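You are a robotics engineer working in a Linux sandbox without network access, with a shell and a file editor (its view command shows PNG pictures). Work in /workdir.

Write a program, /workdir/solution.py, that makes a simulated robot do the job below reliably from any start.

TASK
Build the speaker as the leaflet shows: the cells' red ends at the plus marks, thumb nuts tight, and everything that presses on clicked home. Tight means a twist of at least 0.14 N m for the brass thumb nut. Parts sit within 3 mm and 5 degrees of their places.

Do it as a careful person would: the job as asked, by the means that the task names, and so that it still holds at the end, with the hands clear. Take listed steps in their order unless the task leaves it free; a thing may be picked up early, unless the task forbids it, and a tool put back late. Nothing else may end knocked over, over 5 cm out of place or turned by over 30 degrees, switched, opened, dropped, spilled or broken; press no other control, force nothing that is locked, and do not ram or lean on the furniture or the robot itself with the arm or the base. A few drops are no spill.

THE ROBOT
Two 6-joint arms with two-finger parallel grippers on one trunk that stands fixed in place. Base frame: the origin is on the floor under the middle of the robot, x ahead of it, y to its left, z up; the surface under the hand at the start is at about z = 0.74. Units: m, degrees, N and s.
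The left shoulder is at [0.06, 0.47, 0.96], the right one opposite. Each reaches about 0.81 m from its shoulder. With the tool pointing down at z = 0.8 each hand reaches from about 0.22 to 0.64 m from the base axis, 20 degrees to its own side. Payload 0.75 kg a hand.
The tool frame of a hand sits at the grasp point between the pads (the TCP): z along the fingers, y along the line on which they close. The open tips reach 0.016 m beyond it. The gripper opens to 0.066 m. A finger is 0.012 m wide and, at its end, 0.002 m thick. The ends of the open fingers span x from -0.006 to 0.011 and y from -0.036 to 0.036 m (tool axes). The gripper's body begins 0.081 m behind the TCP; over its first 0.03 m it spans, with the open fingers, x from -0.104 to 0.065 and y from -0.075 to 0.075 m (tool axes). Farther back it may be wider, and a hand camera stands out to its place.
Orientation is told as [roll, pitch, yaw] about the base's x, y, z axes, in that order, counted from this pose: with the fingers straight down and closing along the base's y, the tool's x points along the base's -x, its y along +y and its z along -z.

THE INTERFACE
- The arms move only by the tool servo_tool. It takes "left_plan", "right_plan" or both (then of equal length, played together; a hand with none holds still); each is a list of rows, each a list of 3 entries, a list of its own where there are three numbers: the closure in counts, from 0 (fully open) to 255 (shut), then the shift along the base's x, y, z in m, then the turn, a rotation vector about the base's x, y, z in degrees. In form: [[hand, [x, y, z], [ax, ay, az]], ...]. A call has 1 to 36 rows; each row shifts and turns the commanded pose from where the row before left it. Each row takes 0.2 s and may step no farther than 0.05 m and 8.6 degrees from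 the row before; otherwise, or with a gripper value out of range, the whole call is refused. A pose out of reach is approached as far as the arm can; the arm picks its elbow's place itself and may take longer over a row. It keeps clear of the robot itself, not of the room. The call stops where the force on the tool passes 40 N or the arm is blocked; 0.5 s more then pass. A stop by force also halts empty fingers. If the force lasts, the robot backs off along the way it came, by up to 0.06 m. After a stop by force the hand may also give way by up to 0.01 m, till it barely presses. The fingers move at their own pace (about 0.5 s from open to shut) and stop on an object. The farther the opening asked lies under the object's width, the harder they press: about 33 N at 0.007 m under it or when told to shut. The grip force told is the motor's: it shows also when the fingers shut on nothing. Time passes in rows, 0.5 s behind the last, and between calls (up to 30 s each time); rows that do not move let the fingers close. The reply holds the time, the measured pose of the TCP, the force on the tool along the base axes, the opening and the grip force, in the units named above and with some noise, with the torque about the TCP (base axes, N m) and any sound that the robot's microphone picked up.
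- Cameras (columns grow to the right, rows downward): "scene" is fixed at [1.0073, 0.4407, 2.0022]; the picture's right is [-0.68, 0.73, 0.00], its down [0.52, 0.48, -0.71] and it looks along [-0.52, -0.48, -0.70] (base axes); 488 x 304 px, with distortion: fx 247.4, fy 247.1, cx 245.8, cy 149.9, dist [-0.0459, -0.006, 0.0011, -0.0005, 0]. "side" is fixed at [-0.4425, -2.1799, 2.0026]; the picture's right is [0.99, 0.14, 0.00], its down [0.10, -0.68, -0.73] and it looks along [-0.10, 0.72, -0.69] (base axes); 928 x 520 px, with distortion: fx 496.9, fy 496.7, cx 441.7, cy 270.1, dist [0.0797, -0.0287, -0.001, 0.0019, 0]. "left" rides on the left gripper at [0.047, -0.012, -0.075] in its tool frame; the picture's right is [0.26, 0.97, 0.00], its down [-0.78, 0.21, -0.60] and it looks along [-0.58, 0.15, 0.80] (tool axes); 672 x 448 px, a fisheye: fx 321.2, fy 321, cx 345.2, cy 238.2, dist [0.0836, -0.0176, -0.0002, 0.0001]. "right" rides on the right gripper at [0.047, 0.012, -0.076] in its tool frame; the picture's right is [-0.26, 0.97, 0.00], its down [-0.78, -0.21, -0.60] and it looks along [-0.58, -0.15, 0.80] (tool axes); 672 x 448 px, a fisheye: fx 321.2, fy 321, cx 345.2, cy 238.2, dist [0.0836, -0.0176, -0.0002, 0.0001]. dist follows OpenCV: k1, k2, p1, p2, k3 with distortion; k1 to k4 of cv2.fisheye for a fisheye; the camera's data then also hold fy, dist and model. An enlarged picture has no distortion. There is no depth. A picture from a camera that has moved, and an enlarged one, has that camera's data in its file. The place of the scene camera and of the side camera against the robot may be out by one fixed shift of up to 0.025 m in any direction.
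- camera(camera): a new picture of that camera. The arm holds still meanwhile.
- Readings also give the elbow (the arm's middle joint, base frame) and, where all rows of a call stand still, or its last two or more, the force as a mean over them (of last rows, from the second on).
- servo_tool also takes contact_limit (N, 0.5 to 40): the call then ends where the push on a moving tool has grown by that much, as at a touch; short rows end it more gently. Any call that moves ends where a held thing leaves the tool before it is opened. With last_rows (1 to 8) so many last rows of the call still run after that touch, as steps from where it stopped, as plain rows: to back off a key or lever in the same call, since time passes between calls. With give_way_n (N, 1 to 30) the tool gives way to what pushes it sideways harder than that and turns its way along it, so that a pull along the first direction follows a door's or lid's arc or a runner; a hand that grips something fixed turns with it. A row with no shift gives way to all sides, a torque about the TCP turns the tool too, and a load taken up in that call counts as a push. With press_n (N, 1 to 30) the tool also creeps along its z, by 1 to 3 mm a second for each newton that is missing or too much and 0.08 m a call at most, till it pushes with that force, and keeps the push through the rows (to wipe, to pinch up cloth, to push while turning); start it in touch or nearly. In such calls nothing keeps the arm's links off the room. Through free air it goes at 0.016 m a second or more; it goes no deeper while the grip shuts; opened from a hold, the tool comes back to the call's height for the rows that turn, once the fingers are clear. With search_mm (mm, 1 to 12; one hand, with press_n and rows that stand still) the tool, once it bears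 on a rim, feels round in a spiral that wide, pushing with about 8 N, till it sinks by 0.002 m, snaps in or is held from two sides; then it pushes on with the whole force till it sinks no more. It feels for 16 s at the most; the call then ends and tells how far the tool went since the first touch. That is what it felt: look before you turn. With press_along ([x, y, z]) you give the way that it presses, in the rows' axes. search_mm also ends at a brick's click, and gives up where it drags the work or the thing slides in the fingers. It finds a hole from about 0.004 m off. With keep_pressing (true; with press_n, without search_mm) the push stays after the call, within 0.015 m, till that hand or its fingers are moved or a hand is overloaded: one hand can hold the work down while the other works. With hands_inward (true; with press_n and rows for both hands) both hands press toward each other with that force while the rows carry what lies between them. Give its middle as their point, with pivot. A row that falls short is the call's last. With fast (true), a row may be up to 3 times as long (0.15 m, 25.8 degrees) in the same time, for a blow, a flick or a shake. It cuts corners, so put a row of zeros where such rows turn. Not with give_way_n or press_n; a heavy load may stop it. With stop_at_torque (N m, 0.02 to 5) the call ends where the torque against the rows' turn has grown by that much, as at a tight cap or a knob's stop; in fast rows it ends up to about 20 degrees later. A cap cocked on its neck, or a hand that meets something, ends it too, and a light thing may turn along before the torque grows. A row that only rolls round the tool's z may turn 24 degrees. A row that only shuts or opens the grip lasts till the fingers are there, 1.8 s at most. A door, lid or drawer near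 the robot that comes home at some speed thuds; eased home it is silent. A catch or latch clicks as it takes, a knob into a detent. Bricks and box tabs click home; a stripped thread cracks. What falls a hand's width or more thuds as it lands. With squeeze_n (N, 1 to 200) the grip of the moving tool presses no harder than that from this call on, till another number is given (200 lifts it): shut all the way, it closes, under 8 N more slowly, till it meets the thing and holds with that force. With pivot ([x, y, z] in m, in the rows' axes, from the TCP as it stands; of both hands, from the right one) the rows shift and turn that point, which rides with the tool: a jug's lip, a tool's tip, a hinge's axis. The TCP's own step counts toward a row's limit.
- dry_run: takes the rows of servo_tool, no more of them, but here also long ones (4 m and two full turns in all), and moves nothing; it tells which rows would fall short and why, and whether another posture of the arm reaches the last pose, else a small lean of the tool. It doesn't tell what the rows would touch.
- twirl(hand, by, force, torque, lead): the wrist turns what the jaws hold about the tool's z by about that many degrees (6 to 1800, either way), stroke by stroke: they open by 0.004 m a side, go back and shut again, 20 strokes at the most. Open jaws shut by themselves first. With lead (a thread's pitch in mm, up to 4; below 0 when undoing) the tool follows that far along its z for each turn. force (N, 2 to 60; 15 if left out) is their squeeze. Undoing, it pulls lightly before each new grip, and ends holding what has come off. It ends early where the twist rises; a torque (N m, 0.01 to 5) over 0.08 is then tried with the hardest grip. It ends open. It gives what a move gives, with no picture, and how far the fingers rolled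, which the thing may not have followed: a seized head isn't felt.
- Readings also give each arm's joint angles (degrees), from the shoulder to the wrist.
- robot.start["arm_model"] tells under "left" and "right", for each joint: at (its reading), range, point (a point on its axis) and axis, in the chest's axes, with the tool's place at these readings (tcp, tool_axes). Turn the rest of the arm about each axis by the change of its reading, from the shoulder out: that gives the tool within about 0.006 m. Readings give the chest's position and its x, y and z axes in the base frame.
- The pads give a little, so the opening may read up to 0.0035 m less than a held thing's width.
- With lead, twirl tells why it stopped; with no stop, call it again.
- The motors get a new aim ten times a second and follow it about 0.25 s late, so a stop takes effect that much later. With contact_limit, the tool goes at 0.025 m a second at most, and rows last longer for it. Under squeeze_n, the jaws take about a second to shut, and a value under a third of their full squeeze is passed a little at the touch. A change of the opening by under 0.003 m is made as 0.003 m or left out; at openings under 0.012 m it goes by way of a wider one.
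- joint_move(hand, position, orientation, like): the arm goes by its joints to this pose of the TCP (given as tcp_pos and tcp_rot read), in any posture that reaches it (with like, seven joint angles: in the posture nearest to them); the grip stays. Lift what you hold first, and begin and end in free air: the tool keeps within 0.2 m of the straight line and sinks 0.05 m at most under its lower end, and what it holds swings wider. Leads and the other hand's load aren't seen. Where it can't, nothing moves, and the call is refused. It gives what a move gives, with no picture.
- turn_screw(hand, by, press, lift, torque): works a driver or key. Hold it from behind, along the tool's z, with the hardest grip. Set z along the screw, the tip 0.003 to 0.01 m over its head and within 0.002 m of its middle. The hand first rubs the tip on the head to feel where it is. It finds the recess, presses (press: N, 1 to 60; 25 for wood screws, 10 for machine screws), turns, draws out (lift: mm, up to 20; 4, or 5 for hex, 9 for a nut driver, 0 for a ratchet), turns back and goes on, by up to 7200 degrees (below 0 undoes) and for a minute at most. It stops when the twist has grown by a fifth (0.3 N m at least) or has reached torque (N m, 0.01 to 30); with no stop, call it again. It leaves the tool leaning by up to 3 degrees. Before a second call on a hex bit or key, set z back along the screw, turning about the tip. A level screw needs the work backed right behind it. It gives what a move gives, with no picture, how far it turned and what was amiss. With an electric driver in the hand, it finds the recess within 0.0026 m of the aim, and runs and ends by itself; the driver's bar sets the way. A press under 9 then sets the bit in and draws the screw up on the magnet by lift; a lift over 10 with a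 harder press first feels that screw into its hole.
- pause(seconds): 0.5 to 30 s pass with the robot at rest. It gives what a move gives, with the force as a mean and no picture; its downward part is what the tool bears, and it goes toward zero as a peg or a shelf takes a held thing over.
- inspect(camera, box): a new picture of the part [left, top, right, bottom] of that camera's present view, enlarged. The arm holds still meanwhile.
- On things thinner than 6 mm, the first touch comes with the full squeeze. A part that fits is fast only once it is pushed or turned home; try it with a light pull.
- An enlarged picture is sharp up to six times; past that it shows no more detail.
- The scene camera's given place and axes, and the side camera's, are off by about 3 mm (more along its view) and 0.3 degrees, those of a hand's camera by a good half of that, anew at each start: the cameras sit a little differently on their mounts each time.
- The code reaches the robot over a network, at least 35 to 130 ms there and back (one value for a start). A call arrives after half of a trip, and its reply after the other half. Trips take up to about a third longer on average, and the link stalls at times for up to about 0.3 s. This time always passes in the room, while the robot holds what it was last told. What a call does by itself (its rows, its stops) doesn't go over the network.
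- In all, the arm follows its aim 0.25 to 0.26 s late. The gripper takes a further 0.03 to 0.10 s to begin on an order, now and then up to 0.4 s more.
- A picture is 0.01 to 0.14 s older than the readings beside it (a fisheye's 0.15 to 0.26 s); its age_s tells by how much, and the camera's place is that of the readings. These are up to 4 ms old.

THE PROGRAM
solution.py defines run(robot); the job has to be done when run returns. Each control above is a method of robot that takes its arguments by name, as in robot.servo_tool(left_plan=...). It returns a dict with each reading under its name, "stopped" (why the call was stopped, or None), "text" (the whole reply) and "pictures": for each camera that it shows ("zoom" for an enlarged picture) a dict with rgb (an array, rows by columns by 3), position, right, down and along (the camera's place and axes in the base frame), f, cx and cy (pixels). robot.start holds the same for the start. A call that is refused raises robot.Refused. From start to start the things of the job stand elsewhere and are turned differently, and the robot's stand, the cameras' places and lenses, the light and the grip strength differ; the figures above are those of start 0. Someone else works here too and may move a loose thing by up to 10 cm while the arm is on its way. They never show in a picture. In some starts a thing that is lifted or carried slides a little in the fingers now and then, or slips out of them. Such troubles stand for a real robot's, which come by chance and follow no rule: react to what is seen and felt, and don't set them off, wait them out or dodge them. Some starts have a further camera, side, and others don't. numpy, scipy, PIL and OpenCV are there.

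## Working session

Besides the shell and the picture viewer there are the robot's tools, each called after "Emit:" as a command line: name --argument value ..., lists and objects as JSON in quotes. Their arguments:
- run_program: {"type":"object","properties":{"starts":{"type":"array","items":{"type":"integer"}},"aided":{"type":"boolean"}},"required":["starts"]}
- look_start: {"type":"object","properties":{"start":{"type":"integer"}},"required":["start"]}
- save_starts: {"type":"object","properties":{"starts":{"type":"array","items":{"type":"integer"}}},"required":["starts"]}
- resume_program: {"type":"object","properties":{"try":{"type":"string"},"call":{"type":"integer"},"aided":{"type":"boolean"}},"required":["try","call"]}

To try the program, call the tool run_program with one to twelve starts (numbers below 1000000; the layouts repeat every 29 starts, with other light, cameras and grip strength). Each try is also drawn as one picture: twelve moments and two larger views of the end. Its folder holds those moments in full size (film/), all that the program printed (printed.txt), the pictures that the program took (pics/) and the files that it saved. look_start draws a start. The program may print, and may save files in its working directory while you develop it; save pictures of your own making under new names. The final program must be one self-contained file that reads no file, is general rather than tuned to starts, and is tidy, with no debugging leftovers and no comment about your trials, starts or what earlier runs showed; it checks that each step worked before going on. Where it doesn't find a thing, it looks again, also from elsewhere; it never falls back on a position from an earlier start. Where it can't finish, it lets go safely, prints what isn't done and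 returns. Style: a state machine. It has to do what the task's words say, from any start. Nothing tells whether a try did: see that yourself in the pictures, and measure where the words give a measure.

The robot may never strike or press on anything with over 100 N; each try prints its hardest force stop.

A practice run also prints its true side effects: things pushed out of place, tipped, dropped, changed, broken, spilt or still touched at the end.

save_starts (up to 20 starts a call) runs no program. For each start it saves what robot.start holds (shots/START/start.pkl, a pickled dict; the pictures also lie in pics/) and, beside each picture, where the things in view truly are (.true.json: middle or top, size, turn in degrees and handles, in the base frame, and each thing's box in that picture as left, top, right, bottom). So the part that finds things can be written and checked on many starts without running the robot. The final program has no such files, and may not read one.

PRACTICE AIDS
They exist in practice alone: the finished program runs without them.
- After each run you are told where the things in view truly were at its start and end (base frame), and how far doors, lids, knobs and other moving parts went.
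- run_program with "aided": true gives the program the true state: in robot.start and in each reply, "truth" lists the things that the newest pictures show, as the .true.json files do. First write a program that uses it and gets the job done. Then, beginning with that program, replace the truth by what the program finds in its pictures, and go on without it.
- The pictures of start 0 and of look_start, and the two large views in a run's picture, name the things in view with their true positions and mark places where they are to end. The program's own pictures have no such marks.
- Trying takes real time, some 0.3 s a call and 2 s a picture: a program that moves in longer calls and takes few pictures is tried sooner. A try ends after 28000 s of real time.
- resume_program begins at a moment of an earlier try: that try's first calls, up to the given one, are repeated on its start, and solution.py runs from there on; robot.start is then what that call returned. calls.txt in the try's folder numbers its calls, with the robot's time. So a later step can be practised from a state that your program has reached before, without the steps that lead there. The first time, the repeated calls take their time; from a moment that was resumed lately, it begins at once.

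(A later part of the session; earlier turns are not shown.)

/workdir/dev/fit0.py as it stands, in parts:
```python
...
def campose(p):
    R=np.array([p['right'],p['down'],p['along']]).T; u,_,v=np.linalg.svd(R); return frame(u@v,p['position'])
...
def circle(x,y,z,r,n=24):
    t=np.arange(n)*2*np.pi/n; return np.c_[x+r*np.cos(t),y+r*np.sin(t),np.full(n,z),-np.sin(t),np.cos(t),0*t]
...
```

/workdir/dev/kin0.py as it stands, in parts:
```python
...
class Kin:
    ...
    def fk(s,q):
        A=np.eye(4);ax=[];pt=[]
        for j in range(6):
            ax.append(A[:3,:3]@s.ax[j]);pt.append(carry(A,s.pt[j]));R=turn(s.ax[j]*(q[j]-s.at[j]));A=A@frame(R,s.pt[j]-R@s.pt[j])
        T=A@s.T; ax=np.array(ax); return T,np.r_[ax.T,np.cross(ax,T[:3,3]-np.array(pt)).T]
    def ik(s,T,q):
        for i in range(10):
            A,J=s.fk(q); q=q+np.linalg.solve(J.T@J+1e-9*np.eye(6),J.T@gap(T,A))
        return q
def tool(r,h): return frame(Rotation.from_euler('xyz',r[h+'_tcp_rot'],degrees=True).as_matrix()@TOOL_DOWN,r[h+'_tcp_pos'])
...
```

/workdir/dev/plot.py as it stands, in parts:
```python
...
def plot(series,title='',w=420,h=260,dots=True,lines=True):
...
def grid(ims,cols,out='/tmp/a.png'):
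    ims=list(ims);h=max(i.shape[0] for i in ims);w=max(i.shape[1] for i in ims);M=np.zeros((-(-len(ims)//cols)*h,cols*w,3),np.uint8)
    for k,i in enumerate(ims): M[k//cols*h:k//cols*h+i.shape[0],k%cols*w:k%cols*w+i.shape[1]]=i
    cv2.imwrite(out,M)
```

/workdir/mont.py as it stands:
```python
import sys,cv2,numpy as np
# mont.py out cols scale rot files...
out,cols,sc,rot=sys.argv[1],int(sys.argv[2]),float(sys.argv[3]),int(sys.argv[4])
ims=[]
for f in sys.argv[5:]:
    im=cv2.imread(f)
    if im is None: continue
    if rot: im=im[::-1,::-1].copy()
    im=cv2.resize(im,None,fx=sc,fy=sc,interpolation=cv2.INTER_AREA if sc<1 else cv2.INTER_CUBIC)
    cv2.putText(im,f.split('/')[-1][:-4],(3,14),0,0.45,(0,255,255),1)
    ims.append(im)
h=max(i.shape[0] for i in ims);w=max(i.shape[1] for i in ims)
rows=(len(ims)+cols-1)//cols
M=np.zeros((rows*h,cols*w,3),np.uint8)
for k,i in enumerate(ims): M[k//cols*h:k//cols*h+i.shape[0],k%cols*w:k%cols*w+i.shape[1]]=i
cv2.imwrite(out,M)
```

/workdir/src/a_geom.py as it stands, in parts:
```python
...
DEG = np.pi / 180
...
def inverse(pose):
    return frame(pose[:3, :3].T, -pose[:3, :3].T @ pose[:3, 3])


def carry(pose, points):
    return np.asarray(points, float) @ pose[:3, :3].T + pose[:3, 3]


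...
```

```bash
cd /workdir && P=runs/006_start2/pics && python3 mont.py /tmp/a.png 2 1 0 $P/008_zoom.png $P/020_zoom.png $P/028_zoom.png $P/035_zoom.png; ls runs/005_start0/pics runs/004_start0/pics; grep -E "shell|panel" summ.txt | awk '{print $1,$3,$4,$5,$6,$7,$10,$11}' | paste - - | cut -c1-150
```

```text
runs/004_start0/pics:
000_left.json
000_left.png
000_right.json
000_right.png
000_scene.json
000_scene.png
000_side.json
000_side.png
002_right.json
002_right.png
003_zoom.json
003_zoom.png
004_zoom.json
004_zoom.png
005_zoom.json
005_zoom.png
006_zoom.json
006_zoom.png
008_right.json
008_right.png
012_left.json
012_left.png
013_zoom.json
013_zoom.png

runs/005_start0/pics:
000_left.json
000_left.png
000_right.json
000_right.png
000_scene.json
000_scene.png
000_side.json
000_side.png
003_right.json
003_right.png
004_zoom.json
004_zoom.png
005_zoom.json
005_zoom.png
006_zoom.json
006_zoom.png
009_right.json
009_right.png
010_zoom.json
010_zoom.png
011_zoom.json
011_zoom.png
012_zoom.json
012_zoom.png
0 front panel [0.623, 0.181, 0.76] 0.004] -98.0	0 shell [0.507, -0.133, 0.77] [0.26, 150.0 0
1 front panel [0.603, 0.314, 0.76] 0.004] -95.0	1 shell [0.516, -0.007, 0.77] [0.26, -175.0 0
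2 front panel [0.45, 0.229, 0.76] 0.004] -89.0	2 shell [0.371, -0.114, 0.77] [0.26, 89.0 0
3 front panel [0.56, 0.309, 0.76] 0.004] -92.0	3 shell [0.445, 0.05, 0.77] [0.26, 173.0 0
4 front panel [0.622, 0.39, 0.76] 0.004] -87.0	4 shell [0.525, 0.049, 0.77] [0.26, 161.0 0
5 front panel [0.568, 0.158, 0.76] 0.004] -92.0	5 shell [0.453, -0.132, 0.77] [0.26, 11.0 0
6 front panel [0.655, 0.221, 0.76] 0.004] -90.0	6 shell [0.606, -0.089, 0.77] [0.26, -45.0 0
7 front panel [0.513, 0.249, 0.76] 0.004] -95.0	7 shell [0.394, -0.047, 0.77] [0.26, -17.0 0
8 front panel [0.607, 0.341, 0.76] 0.004] -81.0	8 shell [0.474, 0.01, 0.77] [0.26, 2.0 0
9 front panel [0.565, 0.251, 0.76] 0.004] -102.0	9 shell [0.499, -0.039, 0.77] [0.26, 31.0 0
10 front panel [0.603, 0.38, 0.76] 0.004] -89.0	10 shell [0.56, 0.094, 0.77] [0.26, 149.0 0
11 front panel [0.57, 0.201, 0.76] 0.004] -89.0	11 shell [0.519, -0.107, 0.77] [0.26, -33.0 0
12 front panel [0.571, 0.319, 0.76] 0.004] -87.0	12 shell [0.527, 0.031, 0.77] [0.26, 16.0 0
13 front panel [0.599, 0.206, 0.76] 0.004] -98.0	13 shell [0.54, -0.096, 0.77] [0.26, 120.0 0
14 front panel [0.513, 0.281, 0.76] 0.004] -89.0	14 shell [0.431, -0.062, 0.77] [0.26, 157.0 0
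15 front panel [0.512, 0.295, 0.76] 0.004] -95.0	15 shell [0.459, -0.013, 0.77] [0.26, 166.0 0
16 front panel [0.524, 0.26, 0.76] 0.004] -85.0	16 shell [0.467, -0.058, 0.77] [0.26, 158.0 0
17 front panel [0.568, 0.271, 0.76] 0.004] -83.0	17 shell [0.422, -0.053, 0.77] [0.26, -109.0 0
18 front panel [0.615, 0.368, 0.76] 0.004] -82.0	18 shell [0.576, 0.031, 0.77] [0.26, -57.0 0
19 front panel [0.499, 0.328, 0.76] 0.004] -84.0	19 shell [0.473, -0.011, 0.77] [0.26, -86.0 0
20 front panel [0.558, 0.224, 0.76] 0.004] -90.0	20 shell [0.425, -0.079, 0.77] [0.26, -54.0 0
21 front panel [0.55, 0.259, 0.76] 0.004] -87.0	21 shell [0.427, -0.034, 0.77] [0.26, -147.0 0
22 front panel [0.559, 0.328, 0.76] 0.004] -90.0	22 shell [0.522, 0.02, 0.77] [0.26, -11.0 0
23 front panel [0.523, 0.291, 0.76] 0.004] -90.0	23 shell [0.39, -0.044, 0.77] [0.26, 106.0 0
24 front panel [0.608, 0.338, 0.76] 0.004] -78.0	24 shell [0.571, 0.01, 0.77] [0.26, -142.0 0
25 front panel [0.5, 0.187, 0.76] 0.004] -101.0	25 shell [0.41, -0.098, 0.77] [0.26, -29.0 0
26 front panel [0.613, 0.3, 0.76] 0.004] -93.0	26 shell [0.509, 0.033, 0.77] [0.26, -18.0 0
27 front panel [0.615, 0.258, 0.76] 0.004] -99.0	27 shell [0.54, -0.056, 0.77] [0.26, 88.0 0
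28 front panel [0.567, 0.333, 0.76] 0.004] -81.0	28 shell [0.45, 0.025, 0.77] [0.26, -143.0 0
```

View /tmp/a.png

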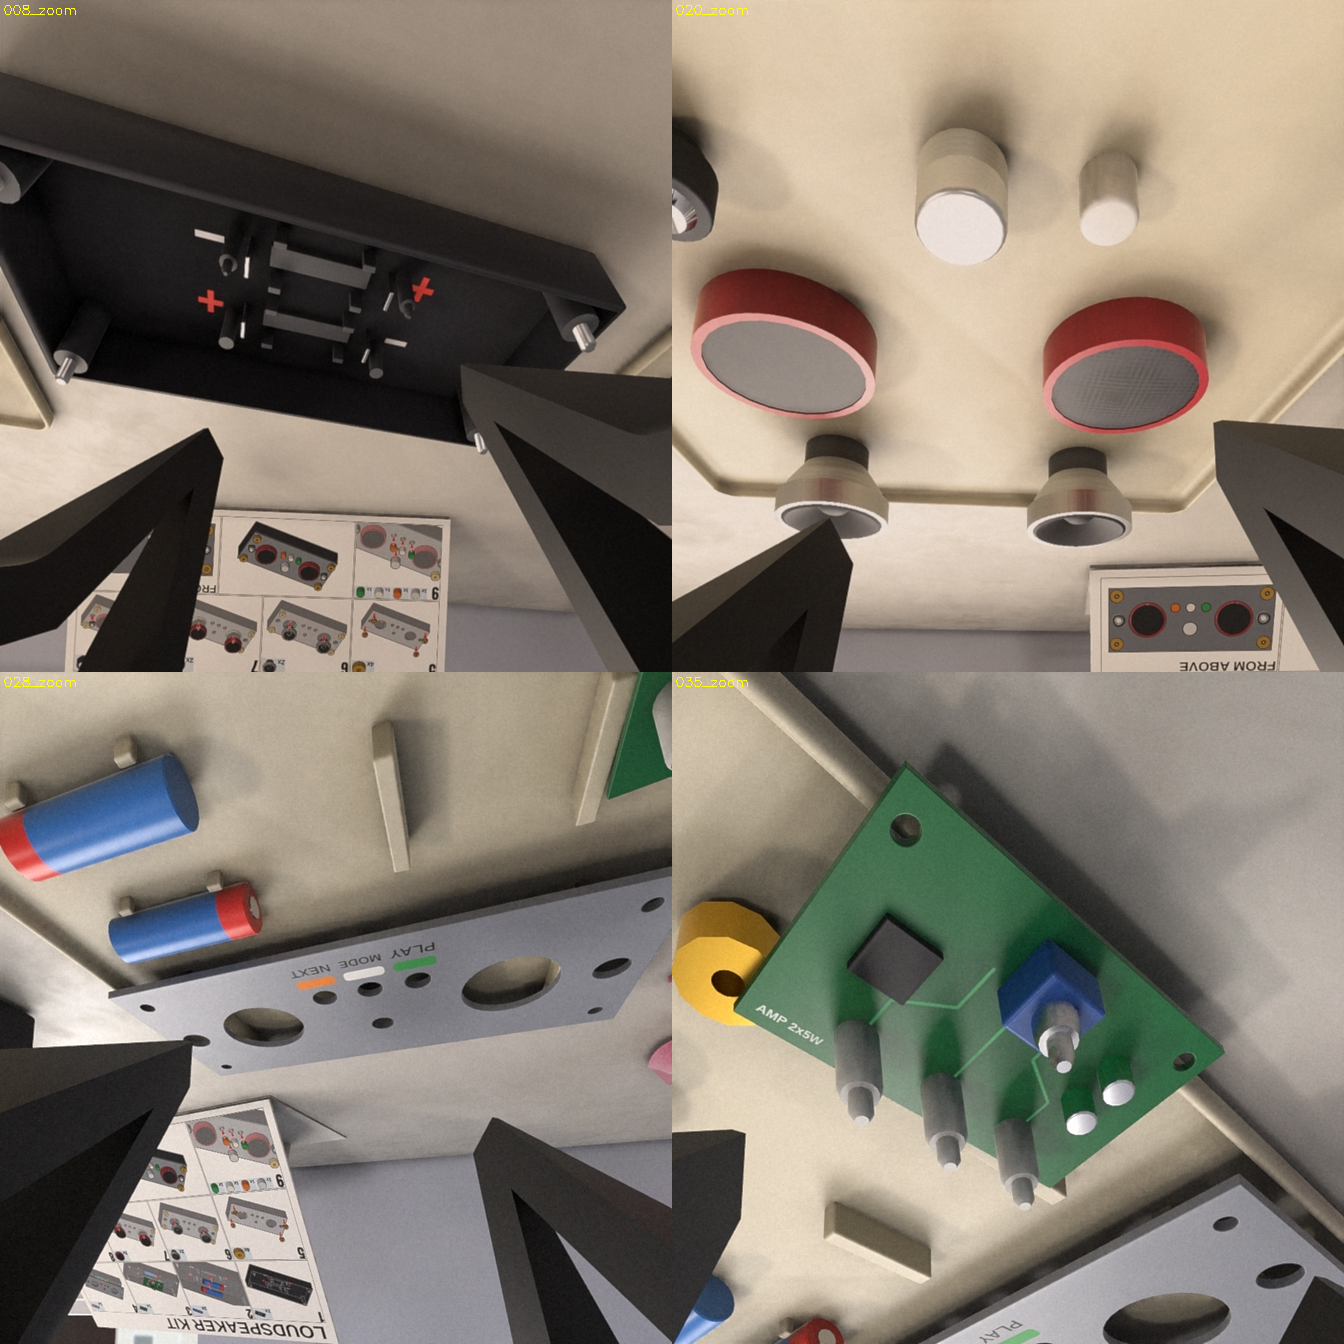

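```bash
cd /workdir && python3 -c "
import pickle,numpy as np
s=pickle.load(open('shots/6/start.pkl','rb'))
print(s.keys()); m=s['arm_model']['left']
for k in m: print(k,m[k])
print(s['text'][-600:]); print({k:v for k,v in s['pictures']['left'].items() if k!='rgb'})
"; cat runs/006_start2/pics/008_zoom.json; head -5 runs/006_start2/calls.txt | cut -c1-300; ls runs/006_start2
```

```text
dict_keys(['stopped', 'text', 'time', 'left_tcp_pos', 'left_tcp_rot', 'left_force', 'left_torque', 'left_opening', 'left_grasp_force', 'left_joint angles', 'left_elbow', 'right_tcp_pos', 'right_tcp_rot', 'right_force', 'right_torque', 'right_opening', 'right_grasp_force', 'right_joint angles', 'right_elbow', 'chest position', 'chest axes', 'pictures', 'arm_model'])
at [55.42, 32.89, 0.0, 51.83, 0.03, 96.29, 55.08]
range [[-175.0, 175.0], [-104.0, 70.0], [0.0, 0.0], [2.0, 178.0], [-175.0, 175.0], [-105.0, 126.0], [-175.0, 175.0]]
point [[0.06, 0.47, -0.0481], [0.06, 0.47, 0.0], [0.06, 0.47, 0.0], [0.1808, 0.2947, 0.2196], [0.2939, 0.1307, 0.238], [0.3504, 0.0487, 0.2472], [0.3493, 0.0502, 0.1424]]
axis [[0.0, 0.0, -1.0], [0.8233, 0.5675, 0.0], [0.0, 0.0, 0.0], [0.8233, 0.5675, 0.0], [-0.5651, 0.8199, -0.092], [0.8234, 0.5675, -0.0005], [0.0104, -0.0142, 0.9998]]
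slides [False, False, False, False, False, False, False]
tcp [0.3484, 0.0516, 0.0475]
tool_axes [[-0.9999, 0.0052, 0.0097], [0.0053, 0.9999, 0.0141], [-0.0096, 0.0142, -0.9999]]
.6, -0.3]
left_force: [1.0, -0.8, 0.4]
left_torque: [0.02, 0.02, 0.02]
left_opening: 0.0659
left_grasp_force: 0.1
left_joint angles: [55.4, 32.9, 0.0, 51.8, 0.0, 96.3, 55.1]
left_elbow: [0.1811, 0.295, 1.18]
right_tcp_pos: [0.3185, -0.2704, 1.0702]
right_tcp_rot: [-0.4, 0.6, 0.2]
right_force: [0.5, -0.8, 0.2]
right_torque: [0.01, 0.02, -0.02]
right_opening: 0.0659
right_grasp_force: 0.2
right_joint angles: [37.7, -5.8, 0.0, 94.8, 0.0, 91.8, 37.5]
right_elbow: [0.083, -0.452, 1.2639]
chest position: [-0.0002, 0.0001, 0.9601]
chest axes: [[1.0, 0.0004, 0.0], [-0.0004, 1.0, 0.0], [0.0, 0.0, 1.0]]
{'position': array([0.302 , 0.0391, 1.0827]), 'right': array([-0.2511,  0.9678,  0.0168]), 'down': array([0.7824, 0.1927, 0.5922]), 'along': array([ 0.5699,  0.162 , -0.8056]), 'f': 321.2, 'cx': 345.2, 'cy': 238.2, 'fy': 321.0, 'dist': array([ 0.0836, -0.0176, -0.0002,  0.0001]), 'model': 'fisheye', 'age_s': 0.199}
{"position": [0.2502, -0.1357, 0.9415], "right": [-0.1716, 0.9851, -0.0001], "down": [0.5349, 0.0933, 0.8398], "along": [0.8274, 0.1441, -0.5429], "f": 387.4, "cx": 330.9, "cy": 479.9, "age_s": 0.211}1 2.2 s servo_tool
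2 2.9 s servo_tool
3 3.0 s inspect
4 3.1 s inspect
5 4.5 s servo_tool
calls.txt
film
film.png
pics
printed.txt
solution.py
```

```bash
cd /workdir/dev && cat > rect0.py <<'E'
from fit0 import *
from plot import grid
ims=[]
for s in (6,10,4,18,0,2,13,25):
    st=pickle.load(open(f'../shots/{s}/start.pkl','rb')); p=st['pictures']['scene']; C=campose(p)
    xs=np.arange(0.85,0.0,-.002); ys=np.arange(.65,-.65,-.002); X,Y=np.meshgrid(xs,ys,indexing='ij')
    Q=carry(inverse(C),np.c_[X.ravel(),Y.ravel(),np.full(X.size,.742)])
    u=cv2.projectPoints(Q,np.zeros(3),np.zeros(3),np.array([[p['f'],0,p['cx']],[0,p['fy'],p['cy']],[0,0,1]]),np.array(p['dist'],float))[0].reshape(*X.shape,2).astype(np.float32)
    im=cv2.remap(p['rgb'][:,:,::-1],u[...,0],u[...,1],cv2.INTER_CUBIC)
    px=lambda x,y:(int((.65-y)/.002),int((.85-x)/.002))
    for y in(.47,-.47): cv2.circle(im,px(.06,y),int(.58/.002),(0,0,255),1)
    for x in np.arange(.1,.8,.1): cv2.putText(im,'%.1f-'%x,(0,px(x,0)[1]+3),0,.35,(0,255,255)); cv2.circle(im,px(x,0),1,(0,255,255))
    cv2.putText(im,str(s),(30,20),0,.7,(0,255,255)); ims.append(im)
grid(ims,2)
E
python3 rect0.py
```

```text
(no output)
```

View /tmp/a.png

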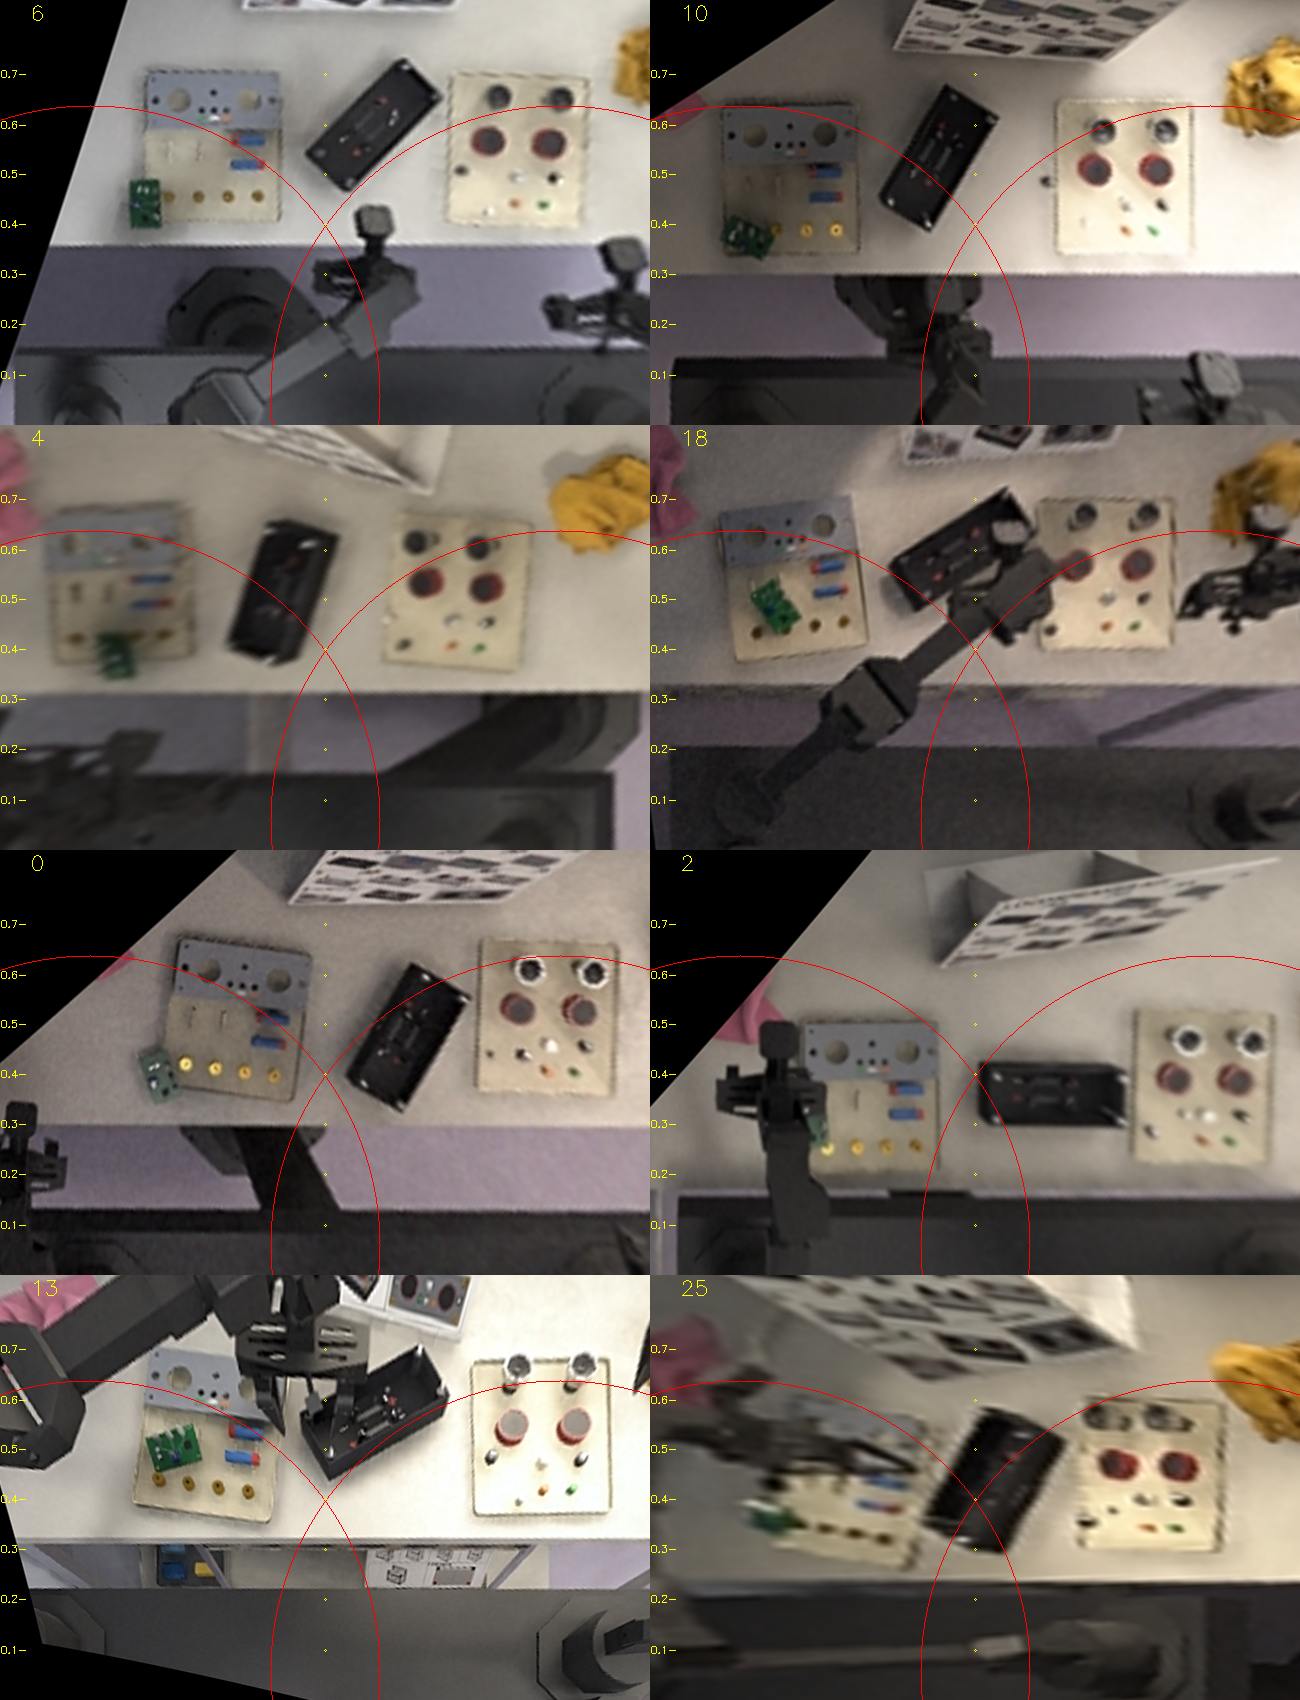

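```bash
cd /workdir && cat runs/012_start19/solution.py | tail -45; ls runs/01[012]*; cat dev/fit4.py | head -30
```

```text
    def zoom(s, h, target, half):
        sg = 1 if h == 'left' else -1
        p, R = s.pose(h)
        c = p + R @ np.array([0.047, -0.012 * sg, -0.075])
        Rc = np.array([[0.26 * sg, 0.97, 0], [-0.78, 0.21 * sg, -0.60], [-0.58, 0.15 * sg, 0.80]])
        v = Rc @ R.T @ (np.array(target) - c)
        th = np.arctan2(np.hypot(v[0], v[1]), v[2]); td = th * (1 + 0.0836 * th ** 2 - 0.0176 * th ** 4)
        u = np.array([345.2, 238.2]) + 321.2 * td * v[:2] / np.hypot(v[0], v[1])
        w = 321.2 * half / np.linalg.norm(v)
        box = [max(0, u[0] - w), max(0, u[1] - w), min(672, u[0] + w), min(448, u[1] + w)]
        r = s.r.inspect(camera=h, box=[int(x) for x in box])
        print('zoom', np.round(box), r['text'])
        return r
class Kin:
    def __init__(s,m):
        k=[0,1,3,4,5,6]; s.at=np.array(m['at'])[k]*DEG; s.ax=unit(np.array(m['axis'])[k]); s.pt=np.array(m['point'])[k]+[0,0,.96]
        u,_,v=np.linalg.svd(np.array(m['tool_axes']).T); s.T=frame(u@v,np.array(m['tcp'])+[0,0,.96])
    def fk(s,q):
        A=np.eye(4);ax=[];pt=[]
        for j in range(6):
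            ax.append(A[:3,:3]@s.ax[j]);pt.append(carry(A,s.pt[j]));R=turn(s.ax[j]*(q[j]-s.at[j]));A=A@frame(R,s.pt[j]-R@s.pt[j])
        T=A@s.T; ax=np.array(ax); return T,np.r_[ax.T,np.cross(ax,T[:3,3]-np.array(pt)).T]
    def ik(s,T,q):
        for i in range(10):
            A,J=s.fk(q); q=q+np.linalg.solve(J.T@J+1e-9*np.eye(6),J.T@gap(T,A))
        return q
def tool(r,h): return frame(Rotation.from_euler('xyz',r[h+'_tcp_rot'],degrees=True).as_matrix()@TOOL_DOWN,r[h+'_tcp_pos'])
def run(robot):
    b = B(robot)
    log=[]; h='left'; K=Kin(robot.start['arm_model'][h])
    cmd=[frame(rpy2R([0,0,0]),robot.start['left_tcp_pos'])]
    def go(Tn,n=None,still=1,tag=None,**kw):
        d=gap(Tn,cmd[0]); n=n or int(max(1,np.ceil(np.linalg.norm(d[3:])/.04),np.ceil(np.linalg.norm(d[:3])/DEG/8)))
        b.last=robot.servo_tool(left_plan=[[0,(d[3:]/n).tolist(),(d[:3]/n/DEG).tolist()]]*n+[[0,[0,0,0],[0,0,0]]]*still,**kw); cmd[0]=Tn
        if b.last['stopped']: print(tag,b.last['stopped'])
        if tag: log.append((tag,cmd[0],{k:v for k,v in b.last.items() if k not in('pictures','truth','text')}))
    A=frame(rpy2R([0,0,-50]),[0.41,0.04,0.85]); go(A)
    rng=np.random.default_rng(0)
    for tag,n1,n2 in (('fast',1,1),('mid',5,3),('slow',15,8)):
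        for i in range(10):
            Bp=shift(*rng.uniform(-.002,.002,2))@A
            go(shift(z=.025)@Bp); go(shift(z=.005)@Bp,n1,tag=tag); go(Bp,n2,tag=tag)
    go(shift(z=.025)@A)
    for i in range(25): go(shift(z=-.002)@cmd[0],1,tag='steps')
    pickle.dump((robot.start['arm_model'],log),open('log.pkl','wb'))
runs/010_start19:
calls.txt
film
film.png
log.pkl
pics
printed.txt
solution.py

runs/011_start19:
calls.txt
film
film.png
log.pkl
pics
printed.txt
solution.py

runs/012_start19:
calls.txt
film
film.png
log.pkl
pics
printed.txt
solution.py
from kin0 import *
from plot import *
am,log=pickle.load(open(sys.argv[1]+'/log.pkl','rb')); K=Kin(am['left'])
ims=[]
A=about_z(-np.arctan2(0.05-0.47,0.34))
for t in dict.fromkeys(x[0] for x in log):
    d=[x for x in log if x[0]==t]; i=np.arange(len(d))
    e=np.array([gap(tool(r,'left'),c) for _,c,r in d]); f=np.array([r['left_force'] for _,c,r in d])@A.T;tq=np.array([r['left_torque'] for _,c,r in d])@A.T
    ims+=[plot([(i,(e[:,3:]@A.T)[:,k]/MM) for k in range(3)],f'{t} pos err rad(r) tan(g) z(b)'),plot([(i,(e[:,:3]@A.T)[:,k]/DEG) for k in range(3)],'rot err'),plot([(i,f[:,k]) for k in range(3)]+[(i,tq[:,1]*10)],'force, 10*tq')]
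grid(ims,3)
```

```bash
cd /workdir/dev && cat > lead0.py <<'E'
from kin0 import *
from plot import *
L=[];Tq=[];D=[]
for run in('010','011','012'):
    am,log=pickle.load(open(f'../runs/{run}_start19/log.pkl','rb')); K=Kin(am['left'])
    for t,c,r in log:
        q=K.ik(tool(r,'left'),np.array(r['left_joint angles'])[[0,1,3,4,5,6]]*DEG); L.append((K.ik(c,q)-q)/DEG); Tq.append(K.fk(q)[1].T@np.r_[r['left_torque'],r['left_force']])
L=np.array(L);Tq=np.array(Tq);ims=[]
for j in range(6):
    p=np.polyfit(Tq[:,j],L[:,j],1);print(j,p,np.std(np.polyval(p,Tq[:,j])-L[:,j]))
    ims.append(plot([(Tq[:,j],L[:,j])],f'joint {j} lead deg vs tau',lines=False))
grid(ims,3)
E
python3 lead0.py
```

```text
Traceback (most recent call last):
  File "/workdir/dev/lead0.py", line 5, in <module>
    am,log=pickle.load(open(f'../runs/{run}_start19/log.pkl','rb')); K=Kin(am['left'])
    ^^^^^^
ValueError: too many values to unpack (expected 2)
```

View /tmp/a.png

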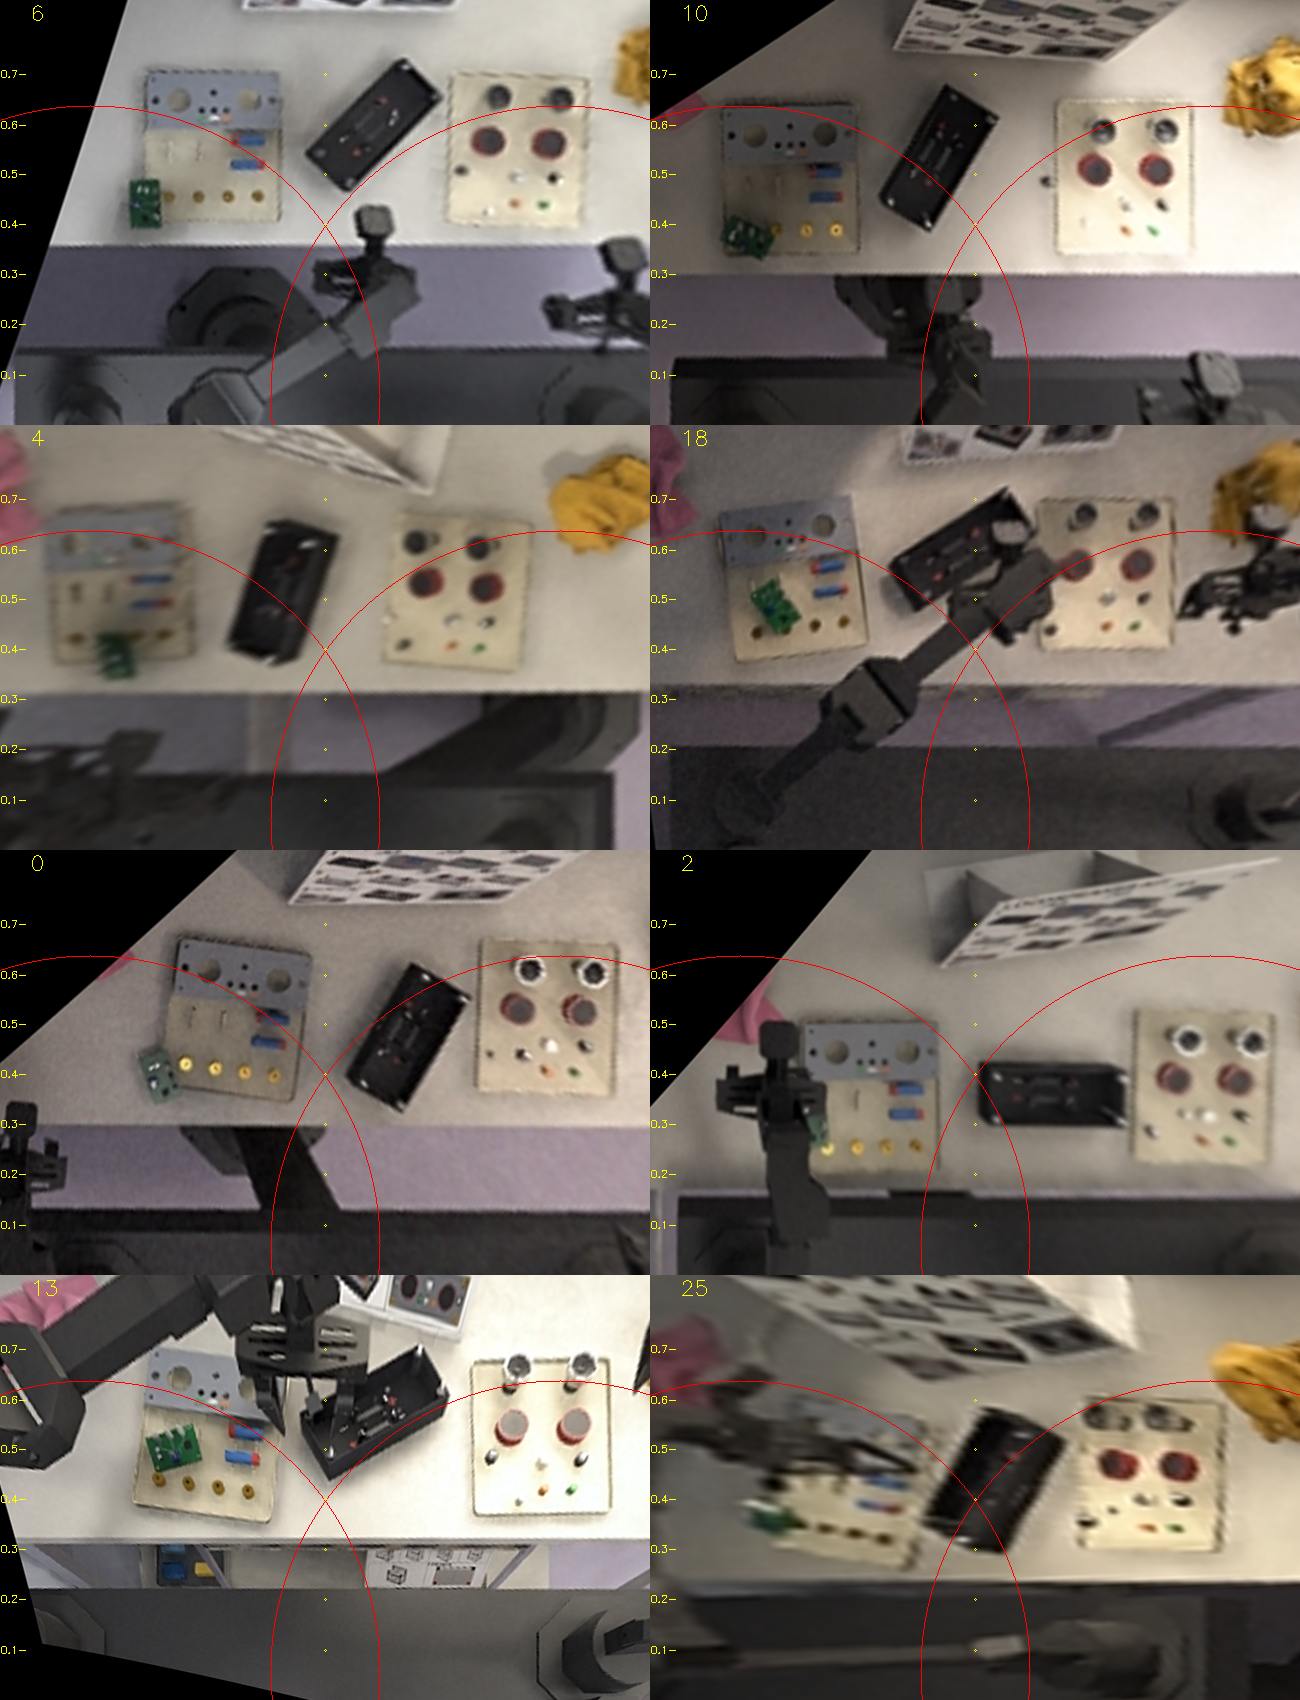

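```bash
cd /workdir/dev && rm /tmp/a.png; sed -i "s/for run in('010','011','012')/for run in('011','012')/" lead0.py && python3 lead0.py
```

```text
0 [-0.04  0.3 ] 0.16983060011929144
1 [0.01 0.04] 0.2469325730513594
2 [-0.1  -0.14] 0.5426418966075526
3 [-0.01 -0.83] 0.3178479741110707
4 [ 0.08 -0.61] 0.7224583778405359
5 [-0.89  0.55] 0.16313470068322328
```

View /tmp/a.png

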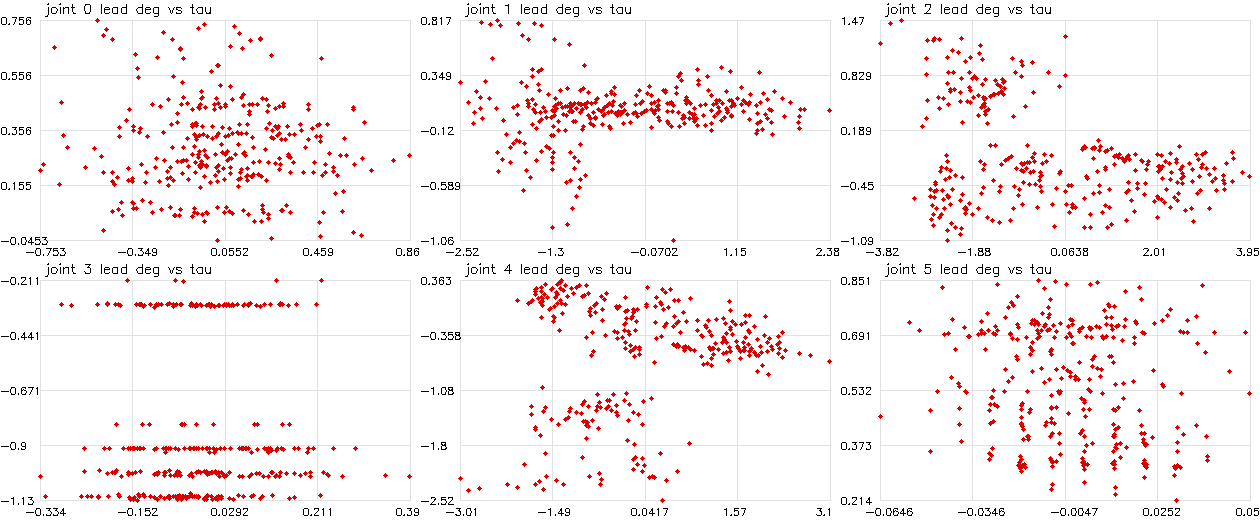

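```bash
cd /workdir/dev && cat > lead0.py <<'E'
from kin0 import *
from plot import *
ims=[]
for run in('011','012'):
    L=[];W=[];Js=[];Q=[]
    am,log=pickle.load(open(f'../runs/{run}_start19/log.pkl','rb')); K=Kin(am['left'])
    for t,c,r in log:
        q=K.ik(tool(r,'left'),np.array(r['left_joint angles'])[[0,1,3,4,5,6]]*DEG); L.append((K.ik(c,q)-q)/DEG); W.append(np.r_[r['left_torque'],r['left_force'],1]);Q.append(q)
    L=np.array(L);W=np.array(W);print(len(L),np.array(Q).mean(0)/DEG,np.array(Q).std(0)/DEG)
    for j in range(6):
        c=np.linalg.lstsq(W[:,:],L[:,j],rcond=None)[0];print(j,np.round(c,3),np.std(L[:,j]).round(3),np.std(W@c-L[:,j]).round(3))
    A=np.c_[L,np.ones(len(L))];c=np.linalg.lstsq(A,W[:,:6],rcond=None)[0];print(c.T,np.std(A@c-W[:,:6],axis=0))
    J=K.fk(np.array(Q).mean(0))[1];print(J.T@c[:6].T)
E
python3 lead0.py
```

```text
241 [50.56 41.58 57.64  1.01 81.72  0.36] [0.4  0.1  0.72 0.09 0.84 0.14]
0 [ 0.24 -0.47 -0.2   0.05  0.03 -0.04  0.37] 0.142 0.128
1 [ 0.12  0.    0.27 -0.01 -0.01  0.01  0.06] 0.103 0.101
2 [ 0.11  0.47 -0.39  0.01  0.06  0.12 -0.48] 0.264 0.208
3 [-0.03  0.26  0.32 -0.01  0.    0.02 -1.02] 0.091 0.083
4 [-0.71 -0.48  0.25 -0.   -0.07 -0.07 -0.12] 0.307 0.178
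5 [-0.17 -0.23 -0.75  0.02  0.   -0.06  0.64] 0.138 0.116
[[  0.06   0.15   0.23  -0.08   0.19  -0.25   0.23]
 [ -0.05  -0.13   0.28   0.28   0.33  -0.17   0.6 ]
 [ -0.01  -0.03  -0.01   0.03  -0.    -0.02   0.04]
 [  3.95  -9.96   9.84   5.54  17.67  -4.    14.58]
 [ -3.37  11.58 -11.39  -5.88 -21.     5.32 -17.46]
 [  0.17   0.69   4.55   0.83   4.57  -2.25   5.13]] [0.12 0.1  0.02 2.67 3.18 1.  ]
[[-0.5   0.26 -0.24 -0.35 -0.26 -0.12]
 [-0.4   0.62 -3.03 -0.84 -3.82  1.32]
 [-1.31  3.61 -4.71 -2.13 -7.78  2.  ]
 [-0.25 -0.14  0.02  0.17  0.11 -0.04]
 [-1.01  3.08 -2.64 -1.5  -5.11  1.02]
 [-0.01 -0.03 -0.01  0.03  0.   -0.02]]
85 [50.75 47.84 54.22  0.31 78.98  0.44] [0.07 0.26 0.93 0.02 1.26 0.07]
0 [ 0.41  0.09 -1.5   0.04  0.03 -0.    0.02] 0.081 0.067
1 [-1.45  2.81  1.21 -0.07  0.02  0.11 -0.05] 0.439 0.21
2 [-0.98  0.7   1.08  0.02  0.01 -0.08  1.  ] 0.28 0.254
3 [ 0.37 -0.25  0.12 -0.   -0.    0.   -0.35] 0.024 0.021
4 [ 3.01 -2.54 -3.01  0.02 -0.01  0.12 -2.29] 0.421 0.383
5 [ 0.38  0.19 -1.42  0.03  0.03 -0.    0.28] 0.078 0.065
[[-0.08  0.    0.02  0.43  0.02  0.14  0.28]
 [-0.12  0.   -0.01 -0.07 -0.02  0.16  0.04]
 [-0.18 -0.01 -0.04  0.12 -0.03  0.09 -0.01]
 [ 4.46 -5.44 -2.51 -8.23 -3.11 -2.23 -2.51]
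 [ 0.9   6.83  4.26  2.97  4.53  0.11  1.63]
 [ 2.28  3.05  3.07  1.94  3.24 -2.71  6.94]] [0.03 0.02 0.02 1.19 1.41 0.54]
[[-2.05 -0.04 -0.37  2.36 -0.21  0.83]
 [-1.62 -0.76 -1.17  0.01 -1.21  1.86]
 [-1.35  1.41  0.4   1.7   0.5   1.38]
 [-0.86 -0.02 -0.18  0.59 -0.12  0.37]
 [-0.55  1.76  1.    1.8   1.11  0.5 ]
 [-0.17 -0.01 -0.04  0.13 -0.03  0.09]]
```

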